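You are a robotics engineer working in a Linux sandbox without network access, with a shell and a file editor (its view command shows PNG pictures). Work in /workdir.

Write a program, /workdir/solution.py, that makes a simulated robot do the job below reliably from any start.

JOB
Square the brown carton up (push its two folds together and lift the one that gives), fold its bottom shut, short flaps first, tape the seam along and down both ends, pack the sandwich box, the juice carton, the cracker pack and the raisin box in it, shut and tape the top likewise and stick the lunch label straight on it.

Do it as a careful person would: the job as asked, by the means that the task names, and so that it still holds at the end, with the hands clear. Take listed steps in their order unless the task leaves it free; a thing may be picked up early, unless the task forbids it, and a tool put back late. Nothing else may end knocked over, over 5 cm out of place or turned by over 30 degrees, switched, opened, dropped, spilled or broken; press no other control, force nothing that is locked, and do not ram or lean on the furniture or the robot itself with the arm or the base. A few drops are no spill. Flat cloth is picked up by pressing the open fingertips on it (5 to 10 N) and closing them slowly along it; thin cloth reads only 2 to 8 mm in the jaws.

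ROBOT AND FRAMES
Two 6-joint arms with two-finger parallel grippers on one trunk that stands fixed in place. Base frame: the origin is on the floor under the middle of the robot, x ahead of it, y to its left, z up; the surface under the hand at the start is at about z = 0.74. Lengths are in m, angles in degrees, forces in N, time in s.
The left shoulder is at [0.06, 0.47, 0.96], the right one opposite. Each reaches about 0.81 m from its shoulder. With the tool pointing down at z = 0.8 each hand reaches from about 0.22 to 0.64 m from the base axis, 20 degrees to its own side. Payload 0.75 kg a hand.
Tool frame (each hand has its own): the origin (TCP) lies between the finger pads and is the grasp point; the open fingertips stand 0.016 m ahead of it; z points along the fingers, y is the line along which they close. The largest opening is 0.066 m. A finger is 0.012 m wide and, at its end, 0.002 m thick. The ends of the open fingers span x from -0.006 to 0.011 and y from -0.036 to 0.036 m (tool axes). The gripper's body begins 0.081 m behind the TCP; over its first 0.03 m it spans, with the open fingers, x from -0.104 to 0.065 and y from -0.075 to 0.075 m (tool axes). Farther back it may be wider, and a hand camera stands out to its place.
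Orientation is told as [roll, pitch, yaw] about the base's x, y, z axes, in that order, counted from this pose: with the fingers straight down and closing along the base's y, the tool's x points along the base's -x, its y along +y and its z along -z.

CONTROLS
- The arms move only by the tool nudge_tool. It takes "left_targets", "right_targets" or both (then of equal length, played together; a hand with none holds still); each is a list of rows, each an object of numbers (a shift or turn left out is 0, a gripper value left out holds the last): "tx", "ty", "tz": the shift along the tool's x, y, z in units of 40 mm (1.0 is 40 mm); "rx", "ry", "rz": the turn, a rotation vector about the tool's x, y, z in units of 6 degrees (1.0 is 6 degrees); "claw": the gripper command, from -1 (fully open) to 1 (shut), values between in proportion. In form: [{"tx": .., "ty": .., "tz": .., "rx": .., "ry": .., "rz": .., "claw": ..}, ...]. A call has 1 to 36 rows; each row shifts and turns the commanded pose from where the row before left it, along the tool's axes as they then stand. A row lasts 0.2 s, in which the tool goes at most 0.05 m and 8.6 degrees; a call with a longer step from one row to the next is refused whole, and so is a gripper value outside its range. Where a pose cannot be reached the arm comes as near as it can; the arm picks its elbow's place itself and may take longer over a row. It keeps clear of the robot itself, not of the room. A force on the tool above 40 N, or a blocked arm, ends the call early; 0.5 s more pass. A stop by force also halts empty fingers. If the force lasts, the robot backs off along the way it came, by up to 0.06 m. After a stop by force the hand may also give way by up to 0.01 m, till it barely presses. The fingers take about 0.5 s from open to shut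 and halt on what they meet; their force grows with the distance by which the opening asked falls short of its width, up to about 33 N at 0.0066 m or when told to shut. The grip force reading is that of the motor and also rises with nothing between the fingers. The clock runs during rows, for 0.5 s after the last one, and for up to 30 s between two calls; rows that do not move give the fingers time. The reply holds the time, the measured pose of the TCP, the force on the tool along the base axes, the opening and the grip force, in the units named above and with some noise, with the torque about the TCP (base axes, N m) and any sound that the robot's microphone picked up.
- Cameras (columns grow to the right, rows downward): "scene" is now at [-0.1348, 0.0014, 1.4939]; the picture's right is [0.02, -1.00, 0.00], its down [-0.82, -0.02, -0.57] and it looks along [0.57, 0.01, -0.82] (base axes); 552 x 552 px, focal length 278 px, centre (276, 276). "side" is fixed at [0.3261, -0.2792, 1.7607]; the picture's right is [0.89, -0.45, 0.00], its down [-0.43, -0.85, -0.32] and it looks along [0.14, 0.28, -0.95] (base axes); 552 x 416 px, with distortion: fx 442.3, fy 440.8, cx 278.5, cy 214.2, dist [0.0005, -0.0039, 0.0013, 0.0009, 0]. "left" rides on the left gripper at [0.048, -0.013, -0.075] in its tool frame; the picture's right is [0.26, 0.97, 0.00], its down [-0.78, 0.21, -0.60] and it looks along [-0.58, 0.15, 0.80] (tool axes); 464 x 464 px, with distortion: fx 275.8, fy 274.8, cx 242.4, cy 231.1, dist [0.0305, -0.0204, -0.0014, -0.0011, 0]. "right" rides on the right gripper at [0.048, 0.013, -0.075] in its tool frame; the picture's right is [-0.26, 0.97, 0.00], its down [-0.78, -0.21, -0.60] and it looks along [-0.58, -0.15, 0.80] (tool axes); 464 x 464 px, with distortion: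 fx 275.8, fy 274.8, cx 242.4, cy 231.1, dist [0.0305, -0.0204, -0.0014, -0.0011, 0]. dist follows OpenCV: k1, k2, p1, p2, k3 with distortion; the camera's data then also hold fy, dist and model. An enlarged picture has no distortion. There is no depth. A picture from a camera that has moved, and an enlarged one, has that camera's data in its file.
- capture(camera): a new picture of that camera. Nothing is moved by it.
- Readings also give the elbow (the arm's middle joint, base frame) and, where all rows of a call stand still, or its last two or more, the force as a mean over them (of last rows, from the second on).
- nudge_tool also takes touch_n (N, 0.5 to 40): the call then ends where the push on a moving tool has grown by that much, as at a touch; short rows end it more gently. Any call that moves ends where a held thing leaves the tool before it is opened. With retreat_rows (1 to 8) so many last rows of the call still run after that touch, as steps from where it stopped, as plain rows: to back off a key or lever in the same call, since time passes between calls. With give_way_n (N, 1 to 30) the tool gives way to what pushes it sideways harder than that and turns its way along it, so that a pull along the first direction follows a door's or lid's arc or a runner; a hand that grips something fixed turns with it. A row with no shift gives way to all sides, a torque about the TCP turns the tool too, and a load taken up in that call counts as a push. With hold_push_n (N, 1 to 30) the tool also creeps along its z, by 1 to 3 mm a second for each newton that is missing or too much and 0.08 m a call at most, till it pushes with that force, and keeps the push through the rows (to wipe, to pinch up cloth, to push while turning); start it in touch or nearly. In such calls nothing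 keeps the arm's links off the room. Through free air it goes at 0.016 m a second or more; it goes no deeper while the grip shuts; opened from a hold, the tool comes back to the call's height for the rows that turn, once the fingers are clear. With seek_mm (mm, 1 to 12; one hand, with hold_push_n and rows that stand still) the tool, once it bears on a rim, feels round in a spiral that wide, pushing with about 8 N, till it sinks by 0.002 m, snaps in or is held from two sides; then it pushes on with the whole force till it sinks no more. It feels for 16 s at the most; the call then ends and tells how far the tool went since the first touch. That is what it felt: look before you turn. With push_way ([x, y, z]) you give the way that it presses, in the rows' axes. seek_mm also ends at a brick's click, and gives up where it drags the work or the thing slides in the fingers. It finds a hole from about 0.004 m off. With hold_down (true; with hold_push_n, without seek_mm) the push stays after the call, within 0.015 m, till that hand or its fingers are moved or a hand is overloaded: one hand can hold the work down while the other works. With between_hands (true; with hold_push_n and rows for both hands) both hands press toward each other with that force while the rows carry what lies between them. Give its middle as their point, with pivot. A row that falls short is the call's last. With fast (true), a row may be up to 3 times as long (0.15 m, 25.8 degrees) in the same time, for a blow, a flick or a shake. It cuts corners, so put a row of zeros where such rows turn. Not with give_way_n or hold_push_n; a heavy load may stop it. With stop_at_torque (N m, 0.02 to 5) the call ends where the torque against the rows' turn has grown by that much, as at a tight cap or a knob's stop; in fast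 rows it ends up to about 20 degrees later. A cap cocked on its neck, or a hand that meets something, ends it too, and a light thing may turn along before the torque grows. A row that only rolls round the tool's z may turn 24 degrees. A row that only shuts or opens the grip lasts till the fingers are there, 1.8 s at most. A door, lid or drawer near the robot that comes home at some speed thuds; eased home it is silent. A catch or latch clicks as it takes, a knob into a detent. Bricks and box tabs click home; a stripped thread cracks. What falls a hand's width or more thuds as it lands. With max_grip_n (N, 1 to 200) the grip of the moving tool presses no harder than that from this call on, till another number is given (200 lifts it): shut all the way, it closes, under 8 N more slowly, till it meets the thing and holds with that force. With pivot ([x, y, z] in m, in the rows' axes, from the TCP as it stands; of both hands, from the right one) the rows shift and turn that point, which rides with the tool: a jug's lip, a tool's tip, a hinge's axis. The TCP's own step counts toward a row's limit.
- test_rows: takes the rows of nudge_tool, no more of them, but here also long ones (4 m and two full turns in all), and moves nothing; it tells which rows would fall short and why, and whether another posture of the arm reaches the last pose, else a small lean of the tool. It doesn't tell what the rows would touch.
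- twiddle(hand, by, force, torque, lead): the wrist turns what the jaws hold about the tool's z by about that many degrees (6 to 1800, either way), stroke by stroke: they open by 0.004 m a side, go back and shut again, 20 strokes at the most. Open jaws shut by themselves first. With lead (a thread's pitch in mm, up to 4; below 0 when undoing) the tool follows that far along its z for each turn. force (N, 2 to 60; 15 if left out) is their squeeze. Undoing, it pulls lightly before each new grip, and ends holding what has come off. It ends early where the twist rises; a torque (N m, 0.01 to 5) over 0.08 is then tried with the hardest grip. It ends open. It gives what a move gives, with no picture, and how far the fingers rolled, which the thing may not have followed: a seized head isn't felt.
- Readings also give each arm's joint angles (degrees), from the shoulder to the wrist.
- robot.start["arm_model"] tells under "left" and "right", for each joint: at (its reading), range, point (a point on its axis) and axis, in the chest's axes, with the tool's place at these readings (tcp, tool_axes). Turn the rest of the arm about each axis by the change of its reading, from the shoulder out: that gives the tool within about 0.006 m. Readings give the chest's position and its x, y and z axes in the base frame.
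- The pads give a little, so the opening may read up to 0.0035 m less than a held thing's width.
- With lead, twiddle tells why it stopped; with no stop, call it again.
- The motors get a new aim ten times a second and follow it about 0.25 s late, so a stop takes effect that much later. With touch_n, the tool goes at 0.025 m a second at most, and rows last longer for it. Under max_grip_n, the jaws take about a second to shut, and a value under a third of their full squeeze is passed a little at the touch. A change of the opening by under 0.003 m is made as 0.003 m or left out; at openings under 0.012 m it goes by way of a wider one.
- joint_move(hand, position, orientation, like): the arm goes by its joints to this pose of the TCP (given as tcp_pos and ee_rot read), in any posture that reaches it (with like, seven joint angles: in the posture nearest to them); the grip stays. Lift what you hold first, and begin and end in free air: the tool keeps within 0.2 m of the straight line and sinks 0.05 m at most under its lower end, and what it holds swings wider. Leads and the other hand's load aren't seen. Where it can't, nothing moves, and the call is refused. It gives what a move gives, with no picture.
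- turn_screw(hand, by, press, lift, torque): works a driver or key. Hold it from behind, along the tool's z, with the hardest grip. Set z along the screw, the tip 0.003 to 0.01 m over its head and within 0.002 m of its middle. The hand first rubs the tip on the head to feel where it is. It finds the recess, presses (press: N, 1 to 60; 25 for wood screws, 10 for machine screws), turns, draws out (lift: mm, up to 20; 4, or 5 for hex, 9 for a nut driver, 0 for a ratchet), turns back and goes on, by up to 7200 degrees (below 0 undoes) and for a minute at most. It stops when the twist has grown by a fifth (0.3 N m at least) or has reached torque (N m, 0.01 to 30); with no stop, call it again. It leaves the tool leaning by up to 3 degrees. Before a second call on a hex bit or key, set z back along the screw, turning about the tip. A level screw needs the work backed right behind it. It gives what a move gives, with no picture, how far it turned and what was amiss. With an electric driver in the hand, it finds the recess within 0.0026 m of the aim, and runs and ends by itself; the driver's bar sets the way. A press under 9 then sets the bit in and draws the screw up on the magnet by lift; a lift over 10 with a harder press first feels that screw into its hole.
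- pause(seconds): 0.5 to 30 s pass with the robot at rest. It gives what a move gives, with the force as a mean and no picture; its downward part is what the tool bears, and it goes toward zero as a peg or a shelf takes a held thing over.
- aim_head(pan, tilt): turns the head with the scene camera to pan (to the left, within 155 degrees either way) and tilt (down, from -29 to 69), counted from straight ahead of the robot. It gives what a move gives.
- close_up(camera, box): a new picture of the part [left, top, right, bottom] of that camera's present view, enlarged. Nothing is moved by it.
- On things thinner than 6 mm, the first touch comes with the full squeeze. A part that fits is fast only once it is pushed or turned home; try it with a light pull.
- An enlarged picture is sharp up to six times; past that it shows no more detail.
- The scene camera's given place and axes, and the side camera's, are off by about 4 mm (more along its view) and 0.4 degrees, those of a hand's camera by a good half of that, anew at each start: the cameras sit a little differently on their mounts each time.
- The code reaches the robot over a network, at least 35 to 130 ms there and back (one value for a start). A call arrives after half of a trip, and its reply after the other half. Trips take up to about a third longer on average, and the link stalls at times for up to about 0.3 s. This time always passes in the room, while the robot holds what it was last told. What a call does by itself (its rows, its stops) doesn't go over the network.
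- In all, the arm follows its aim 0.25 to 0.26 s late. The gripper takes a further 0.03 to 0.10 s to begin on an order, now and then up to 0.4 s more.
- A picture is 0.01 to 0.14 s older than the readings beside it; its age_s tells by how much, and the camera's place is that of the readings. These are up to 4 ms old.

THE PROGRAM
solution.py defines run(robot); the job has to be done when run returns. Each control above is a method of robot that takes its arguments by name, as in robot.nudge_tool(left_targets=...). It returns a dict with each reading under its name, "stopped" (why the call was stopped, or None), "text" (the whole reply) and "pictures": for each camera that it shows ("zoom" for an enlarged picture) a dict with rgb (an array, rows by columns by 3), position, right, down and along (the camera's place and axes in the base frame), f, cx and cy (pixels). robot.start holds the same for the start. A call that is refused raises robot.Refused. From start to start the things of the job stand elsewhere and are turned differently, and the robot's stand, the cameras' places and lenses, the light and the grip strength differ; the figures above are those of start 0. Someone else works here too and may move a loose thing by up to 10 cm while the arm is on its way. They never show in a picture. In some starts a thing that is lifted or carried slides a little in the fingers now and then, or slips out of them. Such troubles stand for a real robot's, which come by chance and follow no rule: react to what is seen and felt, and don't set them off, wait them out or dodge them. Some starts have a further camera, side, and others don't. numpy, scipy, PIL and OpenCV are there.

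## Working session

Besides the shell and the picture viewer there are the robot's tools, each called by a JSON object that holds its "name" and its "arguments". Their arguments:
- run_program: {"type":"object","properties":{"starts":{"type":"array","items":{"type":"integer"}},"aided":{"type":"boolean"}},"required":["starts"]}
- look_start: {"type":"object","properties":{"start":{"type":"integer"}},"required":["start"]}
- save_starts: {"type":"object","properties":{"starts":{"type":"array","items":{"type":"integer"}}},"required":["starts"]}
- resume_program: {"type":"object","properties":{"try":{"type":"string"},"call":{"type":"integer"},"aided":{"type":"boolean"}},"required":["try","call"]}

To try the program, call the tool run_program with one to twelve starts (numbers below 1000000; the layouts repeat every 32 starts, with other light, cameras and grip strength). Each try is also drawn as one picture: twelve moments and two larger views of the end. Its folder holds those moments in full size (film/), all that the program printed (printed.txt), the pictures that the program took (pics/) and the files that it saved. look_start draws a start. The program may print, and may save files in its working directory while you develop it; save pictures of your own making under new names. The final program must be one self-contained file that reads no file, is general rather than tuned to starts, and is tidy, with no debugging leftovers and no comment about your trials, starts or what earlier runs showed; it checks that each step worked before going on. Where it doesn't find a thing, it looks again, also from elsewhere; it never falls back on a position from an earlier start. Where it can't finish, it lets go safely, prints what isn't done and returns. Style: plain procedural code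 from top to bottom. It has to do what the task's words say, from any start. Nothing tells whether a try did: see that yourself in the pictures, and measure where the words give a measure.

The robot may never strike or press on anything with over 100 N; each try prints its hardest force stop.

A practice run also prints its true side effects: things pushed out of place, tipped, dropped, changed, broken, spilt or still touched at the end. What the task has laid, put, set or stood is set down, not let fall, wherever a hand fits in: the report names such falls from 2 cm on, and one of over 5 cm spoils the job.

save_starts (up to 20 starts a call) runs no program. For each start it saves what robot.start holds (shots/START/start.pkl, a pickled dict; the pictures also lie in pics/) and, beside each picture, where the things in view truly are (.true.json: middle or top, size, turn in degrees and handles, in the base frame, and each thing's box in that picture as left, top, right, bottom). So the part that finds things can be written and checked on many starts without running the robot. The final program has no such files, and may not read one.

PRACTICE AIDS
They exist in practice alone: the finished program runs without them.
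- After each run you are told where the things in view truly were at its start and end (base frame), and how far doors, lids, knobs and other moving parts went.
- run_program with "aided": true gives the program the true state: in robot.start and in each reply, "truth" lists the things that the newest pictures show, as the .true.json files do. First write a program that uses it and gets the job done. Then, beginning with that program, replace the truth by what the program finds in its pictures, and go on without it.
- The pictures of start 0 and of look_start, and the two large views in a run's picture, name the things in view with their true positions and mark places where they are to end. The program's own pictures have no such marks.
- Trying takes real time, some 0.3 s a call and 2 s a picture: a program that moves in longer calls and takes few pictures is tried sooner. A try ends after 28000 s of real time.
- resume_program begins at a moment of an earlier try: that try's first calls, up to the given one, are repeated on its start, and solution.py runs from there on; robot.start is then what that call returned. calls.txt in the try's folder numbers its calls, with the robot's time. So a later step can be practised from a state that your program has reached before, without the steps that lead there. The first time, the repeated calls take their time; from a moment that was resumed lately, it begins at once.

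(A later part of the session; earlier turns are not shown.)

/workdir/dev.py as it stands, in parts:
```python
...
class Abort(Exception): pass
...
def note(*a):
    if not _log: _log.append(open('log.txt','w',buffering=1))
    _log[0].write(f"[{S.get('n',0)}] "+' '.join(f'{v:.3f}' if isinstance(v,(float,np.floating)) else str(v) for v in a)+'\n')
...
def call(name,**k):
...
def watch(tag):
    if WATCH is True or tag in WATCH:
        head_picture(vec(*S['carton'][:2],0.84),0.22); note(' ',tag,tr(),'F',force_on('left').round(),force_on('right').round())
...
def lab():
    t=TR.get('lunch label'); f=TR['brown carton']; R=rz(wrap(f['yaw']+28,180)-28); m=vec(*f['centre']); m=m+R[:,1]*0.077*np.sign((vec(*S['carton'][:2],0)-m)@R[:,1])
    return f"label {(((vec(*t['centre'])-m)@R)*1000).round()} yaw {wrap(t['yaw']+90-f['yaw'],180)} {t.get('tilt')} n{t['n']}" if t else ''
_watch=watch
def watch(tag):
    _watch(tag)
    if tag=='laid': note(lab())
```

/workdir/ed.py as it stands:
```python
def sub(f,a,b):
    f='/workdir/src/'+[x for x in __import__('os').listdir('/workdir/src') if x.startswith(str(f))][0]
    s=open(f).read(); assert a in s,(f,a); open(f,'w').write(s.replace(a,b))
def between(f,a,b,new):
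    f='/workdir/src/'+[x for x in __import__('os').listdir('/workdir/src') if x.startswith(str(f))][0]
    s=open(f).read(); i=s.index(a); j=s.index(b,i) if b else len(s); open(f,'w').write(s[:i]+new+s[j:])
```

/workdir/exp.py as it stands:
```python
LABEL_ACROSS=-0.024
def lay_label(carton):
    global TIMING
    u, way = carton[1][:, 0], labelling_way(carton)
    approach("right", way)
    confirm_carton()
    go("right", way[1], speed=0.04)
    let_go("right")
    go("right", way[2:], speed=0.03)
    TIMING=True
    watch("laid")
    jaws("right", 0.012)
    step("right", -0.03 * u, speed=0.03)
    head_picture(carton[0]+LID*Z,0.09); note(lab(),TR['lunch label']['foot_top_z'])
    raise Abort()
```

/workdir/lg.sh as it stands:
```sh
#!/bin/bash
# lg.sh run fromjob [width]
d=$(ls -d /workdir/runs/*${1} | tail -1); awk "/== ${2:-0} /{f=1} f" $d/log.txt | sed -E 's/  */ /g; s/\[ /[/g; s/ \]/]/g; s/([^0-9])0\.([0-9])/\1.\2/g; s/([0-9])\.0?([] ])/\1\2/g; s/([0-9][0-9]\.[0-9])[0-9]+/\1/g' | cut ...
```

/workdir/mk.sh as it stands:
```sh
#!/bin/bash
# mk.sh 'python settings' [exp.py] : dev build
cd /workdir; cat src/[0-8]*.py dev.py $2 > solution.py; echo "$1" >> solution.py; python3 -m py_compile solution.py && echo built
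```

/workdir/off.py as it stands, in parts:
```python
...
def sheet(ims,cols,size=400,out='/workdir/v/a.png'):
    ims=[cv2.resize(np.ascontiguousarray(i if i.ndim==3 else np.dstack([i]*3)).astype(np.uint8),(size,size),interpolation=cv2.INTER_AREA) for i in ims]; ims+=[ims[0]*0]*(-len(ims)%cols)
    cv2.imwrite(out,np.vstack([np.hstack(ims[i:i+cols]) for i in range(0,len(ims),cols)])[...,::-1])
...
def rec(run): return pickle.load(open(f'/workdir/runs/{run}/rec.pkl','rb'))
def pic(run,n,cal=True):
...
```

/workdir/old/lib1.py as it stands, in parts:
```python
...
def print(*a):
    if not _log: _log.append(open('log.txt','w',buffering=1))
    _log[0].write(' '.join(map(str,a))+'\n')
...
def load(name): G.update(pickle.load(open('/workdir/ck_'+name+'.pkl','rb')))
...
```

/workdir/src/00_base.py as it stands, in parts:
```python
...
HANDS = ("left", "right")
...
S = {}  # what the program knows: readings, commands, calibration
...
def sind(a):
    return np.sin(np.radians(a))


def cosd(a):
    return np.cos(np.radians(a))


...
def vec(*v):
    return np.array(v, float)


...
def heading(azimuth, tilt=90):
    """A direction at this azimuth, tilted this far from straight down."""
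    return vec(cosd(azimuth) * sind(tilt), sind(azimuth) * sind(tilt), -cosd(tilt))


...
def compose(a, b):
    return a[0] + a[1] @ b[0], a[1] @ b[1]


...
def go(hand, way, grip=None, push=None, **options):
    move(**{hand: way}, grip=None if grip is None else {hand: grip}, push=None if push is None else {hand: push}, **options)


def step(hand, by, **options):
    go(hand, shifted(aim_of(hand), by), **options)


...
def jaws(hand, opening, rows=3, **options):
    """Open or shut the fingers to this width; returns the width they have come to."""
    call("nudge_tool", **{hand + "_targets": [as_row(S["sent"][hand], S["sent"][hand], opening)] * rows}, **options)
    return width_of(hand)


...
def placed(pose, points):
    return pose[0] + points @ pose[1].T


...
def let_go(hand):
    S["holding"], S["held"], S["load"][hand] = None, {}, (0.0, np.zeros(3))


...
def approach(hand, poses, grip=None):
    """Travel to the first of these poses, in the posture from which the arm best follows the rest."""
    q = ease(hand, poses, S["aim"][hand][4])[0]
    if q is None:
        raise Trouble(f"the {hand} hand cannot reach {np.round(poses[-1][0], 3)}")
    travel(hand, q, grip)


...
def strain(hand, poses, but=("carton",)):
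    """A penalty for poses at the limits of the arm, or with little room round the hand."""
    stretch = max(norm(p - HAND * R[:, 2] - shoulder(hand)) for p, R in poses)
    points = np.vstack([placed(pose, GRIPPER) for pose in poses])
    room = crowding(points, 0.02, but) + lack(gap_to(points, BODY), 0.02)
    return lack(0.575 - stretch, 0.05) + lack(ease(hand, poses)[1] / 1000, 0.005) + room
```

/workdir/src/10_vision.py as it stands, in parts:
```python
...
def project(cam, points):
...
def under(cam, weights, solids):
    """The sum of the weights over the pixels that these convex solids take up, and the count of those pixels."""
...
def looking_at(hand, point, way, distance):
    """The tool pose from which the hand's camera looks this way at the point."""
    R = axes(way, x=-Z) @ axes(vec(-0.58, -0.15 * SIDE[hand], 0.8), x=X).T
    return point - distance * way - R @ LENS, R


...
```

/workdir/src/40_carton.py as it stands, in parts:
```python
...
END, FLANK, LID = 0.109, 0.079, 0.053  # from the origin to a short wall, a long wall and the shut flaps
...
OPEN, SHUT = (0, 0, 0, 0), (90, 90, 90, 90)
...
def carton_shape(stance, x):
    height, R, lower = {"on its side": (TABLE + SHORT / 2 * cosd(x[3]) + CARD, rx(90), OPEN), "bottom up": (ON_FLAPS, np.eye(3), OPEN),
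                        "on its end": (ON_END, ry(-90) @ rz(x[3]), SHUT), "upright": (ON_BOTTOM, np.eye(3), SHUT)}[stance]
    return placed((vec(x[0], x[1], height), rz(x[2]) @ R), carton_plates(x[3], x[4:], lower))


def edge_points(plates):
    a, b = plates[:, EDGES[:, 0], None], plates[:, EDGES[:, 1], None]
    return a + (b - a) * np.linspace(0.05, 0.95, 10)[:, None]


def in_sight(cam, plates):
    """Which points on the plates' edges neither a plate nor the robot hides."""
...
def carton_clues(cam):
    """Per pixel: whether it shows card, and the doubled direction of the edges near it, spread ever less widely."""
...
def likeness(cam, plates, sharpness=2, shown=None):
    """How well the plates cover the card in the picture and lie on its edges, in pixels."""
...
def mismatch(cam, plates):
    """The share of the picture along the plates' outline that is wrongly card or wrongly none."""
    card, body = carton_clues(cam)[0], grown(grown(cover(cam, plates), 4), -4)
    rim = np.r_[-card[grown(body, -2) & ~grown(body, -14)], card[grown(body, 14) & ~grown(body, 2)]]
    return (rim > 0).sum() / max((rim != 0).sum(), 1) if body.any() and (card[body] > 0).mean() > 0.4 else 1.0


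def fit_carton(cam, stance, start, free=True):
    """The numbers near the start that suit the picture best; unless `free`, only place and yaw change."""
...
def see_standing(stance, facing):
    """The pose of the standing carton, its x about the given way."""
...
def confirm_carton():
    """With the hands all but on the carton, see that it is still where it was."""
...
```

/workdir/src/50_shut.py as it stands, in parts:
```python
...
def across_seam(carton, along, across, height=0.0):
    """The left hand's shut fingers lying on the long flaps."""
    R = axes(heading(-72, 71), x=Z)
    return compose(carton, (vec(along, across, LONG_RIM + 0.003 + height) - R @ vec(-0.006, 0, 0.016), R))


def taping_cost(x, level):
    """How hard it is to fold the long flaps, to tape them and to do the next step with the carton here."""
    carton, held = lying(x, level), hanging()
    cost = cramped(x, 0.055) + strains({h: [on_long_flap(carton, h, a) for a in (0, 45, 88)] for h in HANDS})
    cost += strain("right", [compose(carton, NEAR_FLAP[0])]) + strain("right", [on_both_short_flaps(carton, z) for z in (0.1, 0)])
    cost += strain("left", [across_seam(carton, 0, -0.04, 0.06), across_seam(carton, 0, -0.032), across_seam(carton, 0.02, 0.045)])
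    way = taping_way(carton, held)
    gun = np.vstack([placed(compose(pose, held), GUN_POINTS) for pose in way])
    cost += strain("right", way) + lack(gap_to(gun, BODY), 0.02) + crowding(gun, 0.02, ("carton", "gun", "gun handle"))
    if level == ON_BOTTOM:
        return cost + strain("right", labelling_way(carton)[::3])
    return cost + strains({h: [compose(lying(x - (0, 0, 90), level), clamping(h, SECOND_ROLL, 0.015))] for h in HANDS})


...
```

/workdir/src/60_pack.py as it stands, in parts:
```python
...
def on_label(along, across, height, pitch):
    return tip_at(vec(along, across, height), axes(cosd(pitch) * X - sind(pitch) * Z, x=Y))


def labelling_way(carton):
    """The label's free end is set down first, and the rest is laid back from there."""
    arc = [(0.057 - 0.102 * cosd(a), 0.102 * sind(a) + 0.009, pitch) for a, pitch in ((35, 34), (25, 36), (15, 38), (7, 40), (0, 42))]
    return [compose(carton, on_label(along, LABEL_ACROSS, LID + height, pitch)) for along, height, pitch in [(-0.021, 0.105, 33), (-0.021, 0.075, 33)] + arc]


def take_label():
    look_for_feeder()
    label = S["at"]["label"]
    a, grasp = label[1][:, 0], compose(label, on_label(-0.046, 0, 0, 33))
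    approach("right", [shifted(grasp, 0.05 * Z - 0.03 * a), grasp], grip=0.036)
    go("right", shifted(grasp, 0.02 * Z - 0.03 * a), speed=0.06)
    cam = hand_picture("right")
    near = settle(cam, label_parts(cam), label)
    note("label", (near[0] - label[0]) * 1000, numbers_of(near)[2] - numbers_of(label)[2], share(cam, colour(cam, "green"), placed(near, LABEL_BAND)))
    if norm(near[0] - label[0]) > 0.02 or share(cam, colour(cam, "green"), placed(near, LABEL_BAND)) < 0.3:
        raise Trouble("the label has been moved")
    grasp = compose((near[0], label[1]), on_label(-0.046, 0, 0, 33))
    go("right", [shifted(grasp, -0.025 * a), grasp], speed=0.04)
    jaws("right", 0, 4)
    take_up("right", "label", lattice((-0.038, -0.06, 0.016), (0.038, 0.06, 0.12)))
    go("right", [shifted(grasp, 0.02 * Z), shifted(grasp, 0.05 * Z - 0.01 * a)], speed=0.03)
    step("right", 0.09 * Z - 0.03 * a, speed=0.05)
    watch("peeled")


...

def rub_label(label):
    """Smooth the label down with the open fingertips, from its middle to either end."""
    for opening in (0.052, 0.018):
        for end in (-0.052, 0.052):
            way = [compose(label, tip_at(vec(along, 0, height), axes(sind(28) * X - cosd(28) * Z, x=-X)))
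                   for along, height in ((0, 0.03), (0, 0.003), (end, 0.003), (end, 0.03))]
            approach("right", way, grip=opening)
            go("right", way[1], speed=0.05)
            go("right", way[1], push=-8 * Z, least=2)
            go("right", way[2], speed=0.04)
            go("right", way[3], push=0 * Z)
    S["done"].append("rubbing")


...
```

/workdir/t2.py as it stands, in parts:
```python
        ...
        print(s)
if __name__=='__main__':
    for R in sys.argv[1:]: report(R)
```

{"name": "resume_program", "arguments": {"try": "068_start10", "call": 458, "aided": true}}

```text
start 10: the program ran to its end; ended at 986 s after 43 calls; force stops 0; side effects: none; picture: runs/072_start10/film.png
truly, at the start (base frame, m): brown carton middle [0.498, -0.055, 0.742], turned -73.0 degrees; sandwich box middle [0.57, 0.378, 0.764], turned 2.0 degrees; brown carton inside top [0.456, -0.069, 0.818], turned -73.0 degrees; juice carton middle [0.572, 0.301, 0.763], turned 2.0 degrees; cracker pack middle [0.574, 0.228, 0.758], turned 2.0 degrees; raisin box middle [0.576, 0.158, 0.755], turned 2.0 degrees; lunch label middle [0.612, -0.365, 0.815], turned -85.0 degrees; brown carton left bottom flap middle [0.408, -0.052, 0.748], turned to 0.0 degrees (shut 90.0, open 0.0); brown carton front bottom flap middle [0.413, -0.082, 0.742], turned to 0.0 degrees (shut 90.0, open 0.0); brown carton back bottom flap middle [0.458, -0.225, 0.751], turned to 0.0 degrees (shut 90.0, open 0.0); brown carton left wall middle [0.489, -0.027, 0.748], turned to 2.0 degrees (shut 90.0, open 0.0); brown carton back wall middle [0.542, -0.199, 0.751], turned to 178.0 degrees (shut 90.0, open 0.0); brown carton left top flap middle [0.571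, -0.002, 0.748], turned to 0.0 degrees (shut 90.0, open 0.0); brown carton front top flap middle [0.583, -0.029, 0.742], turned to 0.0 degrees (shut 90.0, open 0.0); brown carton back top flap middle [0.627, -0.173, 0.751], turned to 0.0 degrees (shut 90.0, open 0.0); lunch tray middle [0.573, 0.271, 0.745], turned 2.0 degrees
truly, at the end (base frame, m): brown carton middle [0.424, -0.001, 0.792], turned -26.0 degrees; lunch label middle [0.385, -0.066, 0.845], turned -115.0 degrees; brown carton left top flap middle [0.331, -0.04, 0.839], turned to 89.9 degrees (shut 90.0, open 0.0); brown carton left wall middle [0.296, -0.024, 0.792], turned to 88.2 degrees (shut 90.0, open 0.0); brown carton front top flap middle [0.407, -0.036, 0.843], turned to 90.2 degrees (shut 90.0, open 0.0); brown carton back top flap middle [0.377, -0.107, 0.843], turned to 89.9 degrees (shut 90.0, open 0.0); brown carton back wall middle [0.36, -0.141, 0.792], turned to 91.8 degrees (shut 90.0, open 0.0); brown carton right top flap middle [0.453, -0.103, 0.839], turned to 89.9 degrees (shut 90.0, open 0.0); brown carton front bottom flap middle [0.407, -0.036, 0.742], turned to 90.0 degrees (shut 90.0, open 0.0); brown carton right wall middle [0.488, -0.119, 0.792], turned to 88.2 degrees (shut 90.0, open 0.0); lunch tray middle [0.573, 0.271, 0.745], turned 2.0 degrees
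truly, parts that move: brown carton left bottom flap turns from 90 (shut) to 0 (open) degrees: 0 at the start, 0 to 0 on the way, 0 at the end; brown carton front bottom flap turns from 90 (shut) to 0 (open) degrees: 0 at the start, 0 to 90 on the way, 90 at the end; brown carton back bottom flap turns from 90 (shut) to 0 (open) degrees: 0 at the start, 0 to 0 on the way, 0 at the end; brown carton left wall turns from 90 (shut) to 0 (open) degrees: 2 at the start, 2 to 88.2 on the way, 88.2 at the end; brown carton back wall turns from 90 (shut) to 0 (open) degrees: 178 at the start, 91.8 to 178 on the way, 91.8 at the end; brown carton left top flap turns from 90 (shut) to 0 (open) degrees: 0 at the start, 0 to 90 on the way, 89.9 at the end; brown carton front top flap turns from 90 (shut) to 0 (open) degrees: 0 at the start, 0 to 90.3 on the way, 90.2 at the end; brown carton back top flap turns from 90 (shut) to 0 (open) degrees: 0 at the start, 0 to 89.9 on the way, 89.9 at the end
```

```bash
cd /workdir; ./lg.sh 072_start10 17 120 | tail -8; sed -i 's/^LABEL_ACROSS=0.0/LABEL_ACROSS=-0.024/' exp.py; ./mk.sh "RESUME=('068_start10',17)" exp.py
```

```text
[498] laid | m[.392 -.071 .792] y-26 t90 btf=90 fbf=90 ftf=90 ltf=90 lw=88 rtf=90 rw=88 F [0 0 0] [-3 -3 8]
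[498] label [-2 1 66] yaw 1 0 n498
[499] nudge_tool real 1.9 sim 1.5
[500] nudge_tool real 1.9 sim 1.6
[501] close_up real .5 sim .0
[501] label [-7 1 53] yaw 1 0 n501 [.845, .846]
[501] abort
[501] == end t=986 cpu=4
built
```

{"name": "resume_program", "arguments": {"try": "068_start10", "call": 458, "aided": true}}

```text
start 10: the program ran to its end; ended at 957 s after 25 calls; force stops 0; side effects: none; picture: runs/073_start10/film.png
truly, at the start (base frame, m): brown carton middle [0.498, -0.055, 0.742], turned -73.0 degrees; sandwich box middle [0.57, 0.378, 0.764], turned 2.0 degrees; brown carton inside top [0.456, -0.069, 0.818], turned -73.0 degrees; juice carton middle [0.572, 0.301, 0.763], turned 2.0 degrees; cracker pack middle [0.574, 0.228, 0.758], turned 2.0 degrees; raisin box middle [0.576, 0.158, 0.755], turned 2.0 degrees; lunch label middle [0.612, -0.365, 0.815], turned -85.0 degrees; brown carton left bottom flap middle [0.408, -0.052, 0.748], turned to 0.0 degrees (shut 90.0, open 0.0); brown carton front bottom flap middle [0.413, -0.082, 0.742], turned to 0.0 degrees (shut 90.0, open 0.0); brown carton back bottom flap middle [0.458, -0.225, 0.751], turned to 0.0 degrees (shut 90.0, open 0.0); brown carton left wall middle [0.489, -0.027, 0.748], turned to 2.0 degrees (shut 90.0, open 0.0); brown carton back wall middle [0.542, -0.199, 0.751], turned to 178.0 degrees (shut 90.0, open 0.0); brown carton left top flap middle [0.571, -0.002, 0.748], turned to 0.0 degrees (shut 90.0, open 0.0); brown carton front top flap middle [0.583, -0.029, 0.742], turned to 0.0 degrees (shut 90.0, open 0.0); brown carton back top flap middle [0.627, -0.173, 0.751], turned to 0.0 degrees (shut 90.0, open 0.0); lunch tray middle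 [0.573, 0.271, 0.745], turned 2.0 degrees
truly, at the end (base frame, m): brown carton middle [0.435, 0.019, 0.792], turned -32.0 degrees; lunch label middle [0.377, -0.064, 0.846], turned -121.0 degrees; brown carton left top flap middle [0.339, -0.011, 0.839], turned to 90.0 degrees (shut 90.0, open 0.0); brown carton left wall middle [0.306, 0.008, 0.792], turned to 88.2 degrees (shut 90.0, open 0.0); brown carton back top flap middle [0.379, -0.082, 0.843], turned to 89.9 degrees (shut 90.0, open 0.0); brown carton front top flap middle [0.415, -0.014, 0.843], turned to 90.3 degrees (shut 90.0, open 0.0); brown carton back wall middle [0.359, -0.114, 0.792], turned to 91.8 degrees (shut 90.0, open 0.0); brown carton right top flap middle [0.455, -0.085, 0.839], turned to 90.0 degrees (shut 90.0, open 0.0); brown carton front bottom flap middle [0.415, -0.014, 0.742], turned to 90.0 degrees (shut 90.0, open 0.0); brown carton right wall middle [0.488, -0.104, 0.792], turned to 88.2 degrees (shut 90.0, open 0.0); lunch tray middle [0.573, 0.271, 0.745], turned 2.0 degrees
truly, parts that move: brown carton left bottom flap turns from 90 (shut) to 0 (open) degrees: 0 at the start, 0 to 0 on the way, 0 at the end; brown carton front bottom flap turns from 90 (shut) to 0 (open) degrees: 0 at the start, 0 to 90 on the way, 90 at the end; brown carton back bottom flap turns from 90 (shut) to 0 (open) degrees: 0 at the start, 0 to 0 on the way, 0 at the end; brown carton left wall turns from 90 (shut) to 0 (open) degrees: 2 at the start, 2 to 88.2 on the way, 88.2 at the end; brown carton back wall turns from 90 (shut) to 0 (open) degrees: 178 at the start, 91.8 to 178 on the way, 91.8 at the end; brown carton left top flap turns from 90 (shut) to 0 (open) degrees: 0 at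 the start, 0 to 90 on the way, 90 at the end; brown carton front top flap turns from 90 (shut) to 0 (open) degrees: 0 at the start, 0 to 90.3 on the way, 90.3 at the end; brown carton back top flap turns from 90 (shut) to 0 (open) degrees: 0 at the start, 0 to 89.9 on the way, 89.9 at the end
```

```bash
cd /workdir; ./lg.sh 073_start10 17 120 | tail -8
```

```text
[480] label [-2 -25 66] yaw .0 2 n480
[481] nudge_tool real 1.6 sim 1.4
[482] nudge_tool real 72.8 sim 1.6
[482] SLOW nudge_tool 73 1.600
[483] close_up real 12.1 sim .0
[483] label [-5 -24 54] yaw 1 1 n483 [.845, .847]
[483] abort
[483] == end t=956 cpu=2
```

```bash
cd /workdir && cat > exp.py <<'E'
LABEL_ACROSS=-0.024
def side_shot():
    call("close_up",camera="left",box=[130,120,350,340]); 
    if 'lunch label' in TR: note(lab(),TR['lunch label']['foot_top_z'])
def to_side(carton):
    point=placed(carton,vec(-0.01,LABEL_ACROSS,LID))
    views=[looking_at("left",point,heading(S["carton"][2]-90+az,tilt),0.22) for az in (0,15,-15,30) for tilt in (72,64)]
    approach("left",[min(views,key=lambda p:strain("left",[p],()))],grip=0.066)
def lay_label(carton):
    global TIMING
    u, way = carton[1][:, 0], labelling_way(carton)
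    approach("right", way)
    to_side(carton)
    go("right", way[1], speed=0.04); side_shot()
    let_go("right")
    go("right", way[2:4], speed=0.03); side_shot()
    go("right", way[4:6], speed=0.03); side_shot()
    go("right", way[6:], speed=0.03); side_shot()
    TIMING=True
    jaws("right", 0.012); side_shot()
    step("right", -0.01 * u, speed=0.03); side_shot()
    step("right", -0.008 * u, speed=0.03); side_shot()
    step("right", -0.012 * u, speed=0.03); side_shot()
    raise Abort()
PATIENCE=300
E
./mk.sh "RESUME=('068_start10',17)" exp.py
```

```text
built
```

{"name": "resume_program", "arguments": {"try": "068_start10", "call": 458, "aided": true}}

```text
start 10: the program ran to its end; ended at 964 s after 35 calls; force stops 0; side effects: none; picture: runs/074_start10/film.png
truly, at the start (base frame, m): brown carton middle [0.498, -0.055, 0.742], turned -73.0 degrees; sandwich box middle [0.57, 0.378, 0.764], turned 2.0 degrees; brown carton inside top [0.456, -0.069, 0.818], turned -73.0 degrees; juice carton middle [0.572, 0.301, 0.763], turned 2.0 degrees; cracker pack middle [0.574, 0.228, 0.758], turned 2.0 degrees; raisin box middle [0.576, 0.158, 0.755], turned 2.0 degrees; lunch label middle [0.612, -0.365, 0.815], turned -85.0 degrees; brown carton left bottom flap middle [0.408, -0.052, 0.748], turned to 0.0 degrees (shut 90.0, open 0.0); brown carton front bottom flap middle [0.413, -0.082, 0.742], turned to 0.0 degrees (shut 90.0, open 0.0); brown carton back bottom flap middle [0.458, -0.225, 0.751], turned to 0.0 degrees (shut 90.0, open 0.0); brown carton left wall middle [0.489, -0.027, 0.748], turned to 2.0 degrees (shut 90.0, open 0.0); brown carton back wall middle [0.542, -0.199, 0.751], turned to 178.0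 degrees (shut 90.0, open 0.0); brown carton left top flap middle [0.571, -0.002, 0.748], turned to 0.0 degrees (shut 90.0, open 0.0); brown carton front top flap middle [0.583, -0.029, 0.742], turned to 0.0 degrees (shut 90.0, open 0.0); brown carton back top flap middle [0.627, -0.173, 0.751], turned to 0.0 degrees (shut 90.0, open 0.0); lunch tray middle [0.573, 0.271, 0.745], turned 2.0 degrees
truly, at the end (base frame, m): brown carton middle [0.435, 0.019, 0.792], turned -31.0 degrees; lunch label middle [0.378, -0.064, 0.846], turned -121.0 degrees; brown carton left top flap middle [0.339, -0.011, 0.839], turned to 89.9 degrees (shut 90.0, open 0.0); brown carton left wall middle [0.306, 0.008, 0.792], turned to 88.2 degrees (shut 90.0, open 0.0); brown carton front top flap middle [0.415, -0.014, 0.843], turned to 90.3 degrees (shut 90.0, open 0.0); brown carton back top flap middle [0.379, -0.082, 0.843], turned to 89.9 degrees (shut 90.0, open 0.0); brown carton back wall middle [0.359, -0.115, 0.792], turned to 91.8 degrees (shut 90.0, open 0.0); brown carton right top flap middle [0.455, -0.085, 0.839], turned to 89.9 degrees (shut 90.0, open 0.0); brown carton front bottom flap middle [0.415, -0.014, 0.742], turned to 90.0 degrees (shut 90.0, open 0.0); brown carton right wall middle [0.488, -0.104, 0.792], turned to 88.2 degrees (shut 90.0, open 0.0); lunch tray middle [0.573, 0.271, 0.745], turned 2.0 degrees
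truly, parts that move: brown carton left bottom flap turns from 90 (shut) to 0 (open) degrees: 0 at the start, 0 to 0 on the way, 0 at the end; brown carton front bottom flap turns from 90 (shut) to 0 (open) degrees: 0 at the start, 0 to 90 on the way, 90 at the end; brown carton back bottom flap turns from 90 (shut) to 0 (open) degrees: 0 at the start, 0 to 0 on the way, 0 at the end; brown carton left wall turns from 90 (shut) to 0 (open) degrees: 2 at the start, 2 to 88.2 on the way, 88.2 at the end; brown carton back wall turns from 90 (shut) to 0 (open) degrees: 178 at the start, 91.8 to 178 on the way, 91.8 at the end; brown carton left top flap turns from 90 (shut) to 0 (open) degrees: 0 at the start, 0 to 90 on the way, 89.9 at the end; brown carton front top flap turns from 90 (shut) to 0 (open) degrees: 0 at the start, 0 to 90.3 on the way, 90.3 at the end; brown carton back top flap turns from 90 (shut) to 0 (open) degrees: 0 at the start, 0 to 89.9 on the way, 89.9 at the end
```

```bash
cd /workdir; ./lg.sh 074_start10 17 120 | tail -22 | grep -v close_up; cat > t9.py <<'E'
from off import *
run,n=sys.argv[1],int(sys.argv[2])
ims=[cv2.imread(f)[...,::-1] for f in sorted(glob.glob(f'runs/{run}/pics/*_zoom.png'))[-n:]]
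sheet(ims,4,400)
E
python3 t9.py 074_start10 8
```

```text
[460] seen upright [.4 -.045] [-31 -1 90 90 89 88] .040 | m[.397 -.048 .792] y-31 t90 btf=90
[460] here 9.654
[468] label [5 1 0] .125 .561
[479] label [12 -25 101] yaw .0 46 n479 [.854, .932]
[481] label [2 -24 85] yaw .0 36 n481 [.845, .909]
[483] label [-2 -23 70] yaw .0 12 n483 [.845, .88]
[485] label [-2 -23 66] yaw .0 2 n485 [.845, .87]
[486] nudge_tool real 1.4 sim 1.5
[487] label [-5 -24 62] yaw .0 9 n487 [.845, .864]
[488] nudge_tool real 30.7 sim 1.1
[489] label [-6 -24 61] yaw .0 7 n489 [.845, .86]
[490] nudge_tool real 35.2 sim 1.0
[491] label [-6 -24 54] yaw .0 1 n491 [.845, .847]
[492] nudge_tool real 84.1 sim 1.1
[492] SLOW nudge_tool 84 1.100
[493] label [-6 -24 54] yaw .0 1 n493 [.845, .847]
[493] abort
[493] == end t=964 cpu=2
```

View /workdir/v/a.png

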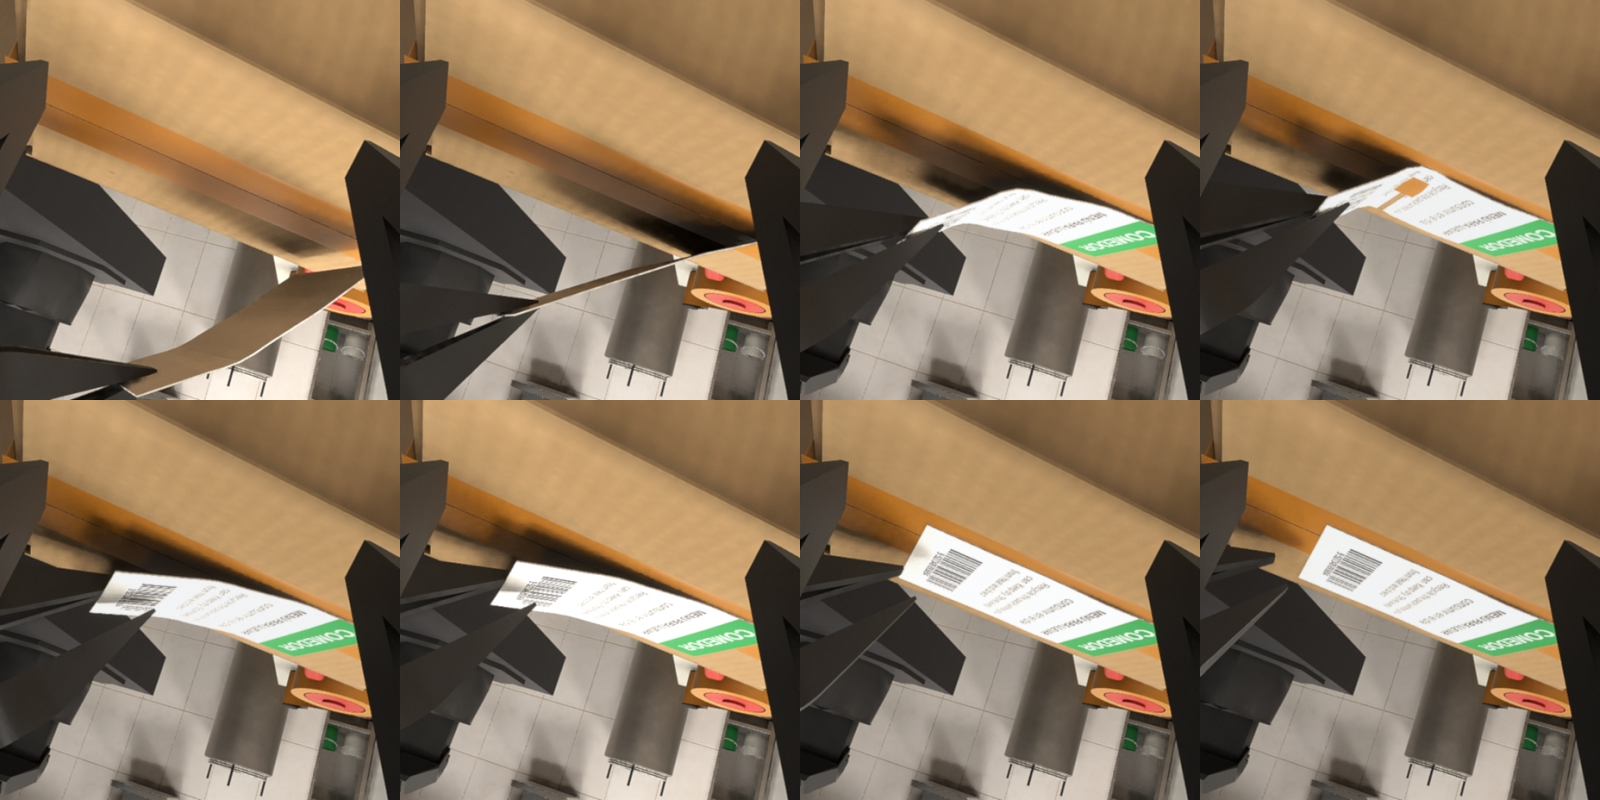

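```bash
cd /workdir && python3 - <<'E'
s=open('exp.py').read()
s=s[:s.index('def lay_label')]+'''
def labelling_way(carton):
    arc = [(0.057 - 0.102 * cosd(a), 0.102 * sind(a) + 0.009, pitch) for a, pitch in ((35, 34), (25, 35), (17, 36), (11, 36))]
    return [compose(carton, on_label(along+0.005, LABEL_ACROSS, LID + height, pitch)) for along, height, pitch in [(-0.021, 0.105, 33), (-0.021, 0.075, 33)] + arc]
def turn_for_taping(*a): return see_standing("upright",-60)
def lay_label(carton):
    global TIMING
    u, way = carton[1][:, 0], labelling_way(carton)
    approach("right", way)
    to_side(carton)
    go("right", way[1], speed=0.04)
    let_go("right")
    go("right", way[2:], speed=0.03); side_shot()
    TIMING=True
    jaws("right", 0.012); side_shot()
    step("right", -0.012 * u-0.004*Z, speed=0.03); side_shot()
    step("right", -0.022 * u, speed=0.03); side_shot()
    raise Abort()
PATIENCE=100
'''
open('exp.py','w').write(s)
E
./mk.sh "RESUME=('068_start10',17)" exp.py
```

```text
built
```

{"name": "resume_program", "arguments": {"try": "068_start10", "call": 458, "aided": true}}

```text
start 10: the program ran to its end; ended at 961 s after 28 calls; force stops 0; side effects: lunch label is still touched; picture: runs/075_start10/film.png
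truly, at the start (base frame, m): brown carton middle [0.498, -0.055, 0.742], turned -73.0 degrees; sandwich box middle [0.57, 0.378, 0.764], turned 2.0 degrees; brown carton inside top [0.456, -0.069, 0.818], turned -73.0 degrees; juice carton middle [0.572, 0.301, 0.763], turned 2.0 degrees; cracker pack middle [0.574, 0.228, 0.758], turned 2.0 degrees; raisin box middle [0.576, 0.158, 0.755], turned 2.0 degrees; lunch label middle [0.612, -0.365, 0.815], turned -85.0 degrees; brown carton left bottom flap middle [0.408, -0.052, 0.748], turned to 0.0 degrees (shut 90.0, open 0.0); brown carton front bottom flap middle [0.413, -0.082, 0.742], turned to 0.0 degrees (shut 90.0, open 0.0); brown carton back bottom flap middle [0.458, -0.225, 0.751], turned to 0.0 degrees (shut 90.0, open 0.0); brown carton left wall middle [0.489, -0.027, 0.748], turned to 2.0 degrees (shut 90.0, open 0.0); brown carton back wall middle [0.542, -0.199, 0.751], turned to 178.0 degrees (shut 90.0, open 0.0); brown carton left top flap middle [0.571, -0.002, 0.748], turned to 0.0 degrees (shut 90.0, open 0.0); brown carton front top flap middle [0.583, -0.029, 0.742], turned to 0.0 degrees (shut 90.0, open 0.0); brown carton back top flap middle [0.627, -0.173, 0.751], turned to 0.0 degrees (shut 90.0, open 0.0); lunch tray middle [0.573, 0.271, 0.745], turned 2.0 degrees
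truly, at the end (base frame, m): brown carton middle [0.435, 0.019, 0.792], turned -31.0 degrees; lunch label middle [0.357, -0.052, 0.861], turned -121.0 degrees; brown carton left top flap middle [0.339, -0.011, 0.839], turned to 90.0 degrees (shut 90.0, open 0.0); brown carton front top flap middle [0.415, -0.014, 0.843], turned to 90.3 degrees (shut 90.0, open 0.0); brown carton back top flap middle [0.379, -0.082, 0.843], turned to 89.9 degrees (shut 90.0, open 0.0); brown carton left wall middle [0.306, 0.008, 0.792], turned to 88.2 degrees (shut 90.0, open 0.0); brown carton back wall middle [0.359, -0.115, 0.792], turned to 91.8 degrees (shut 90.0, open 0.0); brown carton right top flap middle [0.455, -0.085, 0.839], turned to 90.0 degrees (shut 90.0, open 0.0); brown carton right wall middle [0.488, -0.104, 0.792], turned to 88.2 degrees (shut 90.0, open 0.0); lunch tray middle [0.573, 0.271, 0.745], turned 2.0 degrees
truly, parts that move: brown carton left bottom flap turns from 90 (shut) to 0 (open) degrees: 0 at the start, 0 to 0 on the way, 0 at the end; brown carton front bottom flap turns from 90 (shut) to 0 (open) degrees: 0 at the start, 0 to 0 on the way, 0 at the end; brown carton back bottom flap turns from 90 (shut) to 0 (open) degrees: 0 at the start, 0 to 0 on the way, 0 at the end; brown carton left wall turns from 90 (shut) to 0 (open) degrees: 2 at the start, 2 to 88.2 on the way, 88.2 at the end; brown carton back wall turns from 90 (shut) to 0 (open) degrees: 178 at the start, 91.8 to 178 on the way, 91.8 at the end; brown carton left top flap turns from 90 (shut) to 0 (open) degrees: 0 at the start, 0 to 90 on the way, 90 at the end; brown carton front top flap turns from 90 (shut) to 0 (open) degrees: 0 at the start, 0 to 90.3 on the way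, 90.3 at the end; brown carton back top flap turns from 90 (shut) to 0 (open) degrees: 0 at the start, 0 to 89.9 on the way, 89.9 at the end
```

```bash
cd /workdir; ./lg.sh 075_start10 17 120 | tail -14; python3 t9.py 075_start10 4
```

```text
[460] seen upright [.4 -.045] [-31 -1 90 90 89 88] .040 | m[.397 -.048 .792] y-31 t90 btf=90
[468] label [5 1 0] .500 .573
[480] label [6 -26 72] yaw .0 19 n480 [.845, .884]
[481] nudge_tool real 2 sim 1.5
[482] close_up real .5 sim .0
[482] label [4 -25 69] yaw .0 17 n482 [.845, .878]
[483] nudge_tool real 1.2 sim 1.2
[484] close_up real .5 sim .0
[484] label [-8 -25 69] yaw .0 17 n484 [.845, .878]
[485] nudge_tool real 1.8 sim 1.4
[486] close_up real .5 sim .0
[486] label [-30 -24 69] yaw .0 16 n486 [.845, .877]
[486] abort
[486] == end t=961 cpu=2
```

View /workdir/v/a.png

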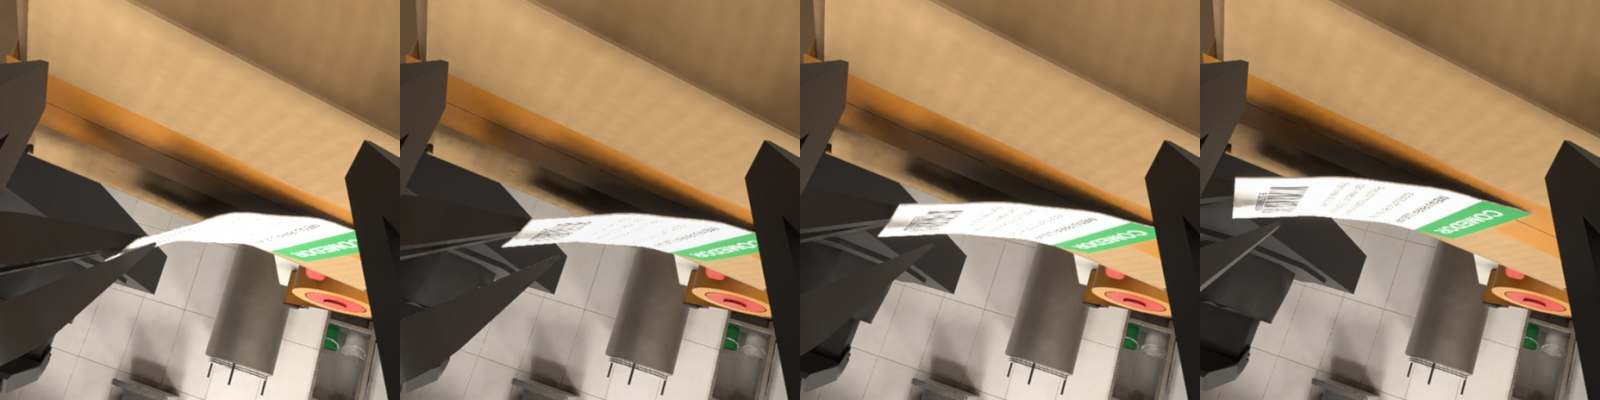

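```bash
cd /workdir && cat > _e.py <<'E'
from ed import *
between('60','def labelling_way(carton):','def take_label():','''def labelling_way(carton):
    """The label's free end is set down first, and then the hand sinks till that end lies flat."""
    stops = ((-0.016, 0.105, 33), (-0.016, 0.075, 33), (-0.022, 0.067, 34), (-0.03, 0.052, 35), (-0.036, 0.039, 36), (-0.038, 0.028, 36))
    return [compose(carton, on_label(along, LABEL_ACROSS, LID + height, pitch)) for along, height, pitch in stops]


''')
between('60','def lay_label(carton):','def rub_label','''def lay_label(carton):
    """The left hand presses the free end on, so that the held end can be drawn off the finger."""
    u, way = carton[1][:, 0], labelling_way(carton)
    above, down = (across_seam(carton, 0.042, LABEL_ACROSS, height) for height in (0.04, 0))
    approach("right", way)
    confirm_carton()
    go("right", way[1], speed=0.04)
    let_go("right")
    go("right", way[2:], speed=0.03)
    approach("left", [above, down], grip=0)
    go("left", down, speed=0.04)
    go("left", down, push=-8 * Z, least=3)
    watch("laid")
    jaws("right", 0.012)
    step("right", -0.03 * u - 0.008 * Z, speed=0.03)
    watch("laid")
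    go("left", above, push=0 * Z)
    step("right", 0.05 * Z - 0.02 * u)


''')
sub('50','return cost + strain("right", labelling_way(carton)[::3])','return cost + strain("right", labelling_way(carton)[::5])')
E
python3 _e.py; cat > exp.py <<'E'
LABEL_ACROSS=-0.024
def turn_for_taping(*a): return see_standing("upright",-60)
_ll=lay_label
def lay_label(c):
    global TIMING
    TIMING=True; _ll(c); TIMING=False
PATIENCE=100
E
python3 - <<'E'
s=open('/workdir/dev.py').read()
s=s.replace("{t.get('tilt')} n{t['n']}","{t.get('tilt')} {t.get('foot_top_z')} n{t['n']}")
open('/workdir/dev.py','w').write(s)
E
./mk.sh "RESUME=('068_start10',17)" exp.py
```

```text
built
```

{"name": "resume_program", "arguments": {"try": "068_start10", "call": 458, "aided": true}}

```text
start 10: the program ran to its end; ended at 1014 s after 57 calls; force stops 0; side effects: none; picture: runs/076_start10/film.png
truly, at the start (base frame, m): brown carton middle [0.498, -0.055, 0.742], turned -73.0 degrees; sandwich box middle [0.57, 0.378, 0.764], turned 2.0 degrees; brown carton inside top [0.456, -0.069, 0.818], turned -73.0 degrees; juice carton middle [0.572, 0.301, 0.763], turned 2.0 degrees; cracker pack middle [0.574, 0.228, 0.758], turned 2.0 degrees; raisin box middle [0.576, 0.158, 0.755], turned 2.0 degrees; lunch label middle [0.612, -0.365, 0.815], turned -85.0 degrees; brown carton left bottom flap middle [0.408, -0.052, 0.748], turned to 0.0 degrees (shut 90.0, open 0.0); brown carton front bottom flap middle [0.413, -0.082, 0.742], turned to 0.0 degrees (shut 90.0, open 0.0); brown carton back bottom flap middle [0.458, -0.225, 0.751], turned to 0.0 degrees (shut 90.0, open 0.0); brown carton left wall middle [0.489, -0.027, 0.748], turned to 2.0 degrees (shut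 90.0, open 0.0); brown carton back wall middle [0.542, -0.199, 0.751], turned to 178.0 degrees (shut 90.0, open 0.0); brown carton left top flap middle [0.571, -0.002, 0.748], turned to 0.0 degrees (shut 90.0, open 0.0); brown carton front top flap middle [0.583, -0.029, 0.742], turned to 0.0 degrees (shut 90.0, open 0.0); brown carton back top flap middle [0.627, -0.173, 0.751], turned to 0.0 degrees (shut 90.0, open 0.0); lunch tray middle [0.573, 0.271, 0.745], turned 2.0 degrees
truly, at the end (base frame, m): brown carton middle [0.448, 0.021, 0.792], turned -35.0 degrees; sandwich box middle [0.351, -0.005, 0.767], turned 58.0 degrees; lunch label middle [0.39, -0.065, 0.845], turned -124.0 degrees; red tape gun middle [0.429, -0.455, 0.769], turned -88.0 degrees; brown carton back wall middle [0.364, -0.108, 0.792], turned to 91.8 degrees (shut 90.0, open 0.0)
truly, parts that move: brown carton left bottom flap turns from 90 (shut) to 0 (open) degrees: 0 at the start, 0 to 0 on the way, 0 at the end; brown carton front bottom flap turns from 90 (shut) to 0 (open) degrees: 0 at the start, 0 to 90 on the way, 90 at the end; brown carton back bottom flap turns from 90 (shut) to 0 (open) degrees: 0 at the start, 0 to 0 on the way, 0 at the end; brown carton left wall turns from 90 (shut) to 0 (open) degrees: 2 at the start, 2 to 88.2 on the way, 88.2 at the end; brown carton back wall turns from 90 (shut) to 0 (open) degrees: 178 at the start, 91.8 to 178 on the way, 91.8 at the end; brown carton left top flap turns from 90 (shut) to 0 (open) degrees: 0 at the start, 0 to 90 on the way, 89.9 at the end; brown carton front top flap turns from 90 (shut) to 0 (open) degrees: 0 at the start, 0 to 90.3 on the way, 90.2 at the end; brown carton back top flap turns from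 90 (shut) to 0 (open) degrees: 0 at the start, 0 to 90 on the way, 90 at the end
The carton is packed, taped and labelled.
```

```bash
cd /workdir; ./lg.sh 076_start10 17 140 | tail -26 | grep -v close_up
```

```text
[473] nudge_tool real 8.6 sim 8.1
[474] nudge_tool real 4.2 sim 4.6
[475] joint_move real 1.5 sim 1.6
[476] nudge_tool real 5 sim 5.2
[477] confirm [1 0 0] 19
[478] nudge_tool real 1.4 sim 1.6
[479] nudge_tool real 3 sim 2.6
[480] nudge_tool real 10.1 sim 6.1
[481] nudge_tool real 2.4 sim 1.6
[482] nudge_tool real 2.1 sim 1.2
[483] laid | m[.397 -.048 .792] y-31 t90 btf=90 fbf=90 ftf=90 ltf=90 lw=88 rtf=90 rw=88 F [0 1 8] [0 -0 3]
[483] label [7 -26 72] yaw .0 20 [.844, .883] n483
[484] nudge_tool real 2.3 sim 1.4
[485] nudge_tool real 2.5 sim 1.8
[486] laid | m[.397 -.048 .792] y-31 t90 btf=90 ftf=90 ltf=90 lw=88 rtf=90 rw=88 F [1 0 10] [-2 -11 2]
[486] label [1 -26 54] yaw .0 0 [.845, .848] n486
[487] nudge_tool real 18.2 sim 1.1
[488] nudge_tool real 6.5 sim 1.1
[491] seen upright [.4 -.045] [-31 -1 90 90 89 92] .050 | m[.397 -.048 .792] y-31 t90 btf=90
[492] label at [-.001 -.028 1] label [0 -27 53] yaw .0 0 [.845, .846] n492
[514] seen upright [.409 -.041] [-34 -1 90 90 88 90] .040 | m[.406 -.043 .792] y-35 t90 
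[515] label at [0 -.026 .125] label [2 -27 53] yaw 1 0 [.845, .846] n515
[515] == end t=1014 cpu=5
```

```bash
cd /workdir && cat > t10.py <<'E'
from off import *
def state(run,k):
    s,_=pickle.load(open(f'runs/{run}/ck{k}.pkl','rb')); S.update(s)
if __name__=='__main__':
    run,k,n=sys.argv[1],int(sys.argv[2]),int(sys.argv[3]); state(run,k)
    for h in HANDS: S['aim'][h]=rec(run)[1][n][2][h]+S['offset'][h]
    cam=pic(run,n); st=S['stance']
    xs=[np.r_[S['carton'],0,SHUT]]
    xs=[fit_carton(cam,st,xs[0],False),fit_carton(cam,st,xs[0])]
    ims=[]
    for x in xs:
        P=carton_shape(st,x); print(x,likeness(cam,P),under(cam,carton_clues(cam)[0],P)[0],mismatch(cam,P))
        im=cam['rgb'].copy()
        for p in project(cam,edge_points(P))[in_sight(cam,P)]: cv2.circle(im,(int(p[0]),int(p[1])),1,(0,255,0),-1)
        ims.append(im)
    sheet(ims+[carton_clues(cam)[0]*127+128],3,520)
E
python3 t10.py 068_start2 6 246
```

```text
[  0.332  -0.095 -28.      0.     90.     90.     90.     90.   ] 25904.41100741569 25734.34765625 0.05739235170129479
[  0.331  -0.094 -27.5     3.75   91.5    90.     88.5    55.5  ] 27069.68533316471 26485.347656249996 0.10279960163771162
```

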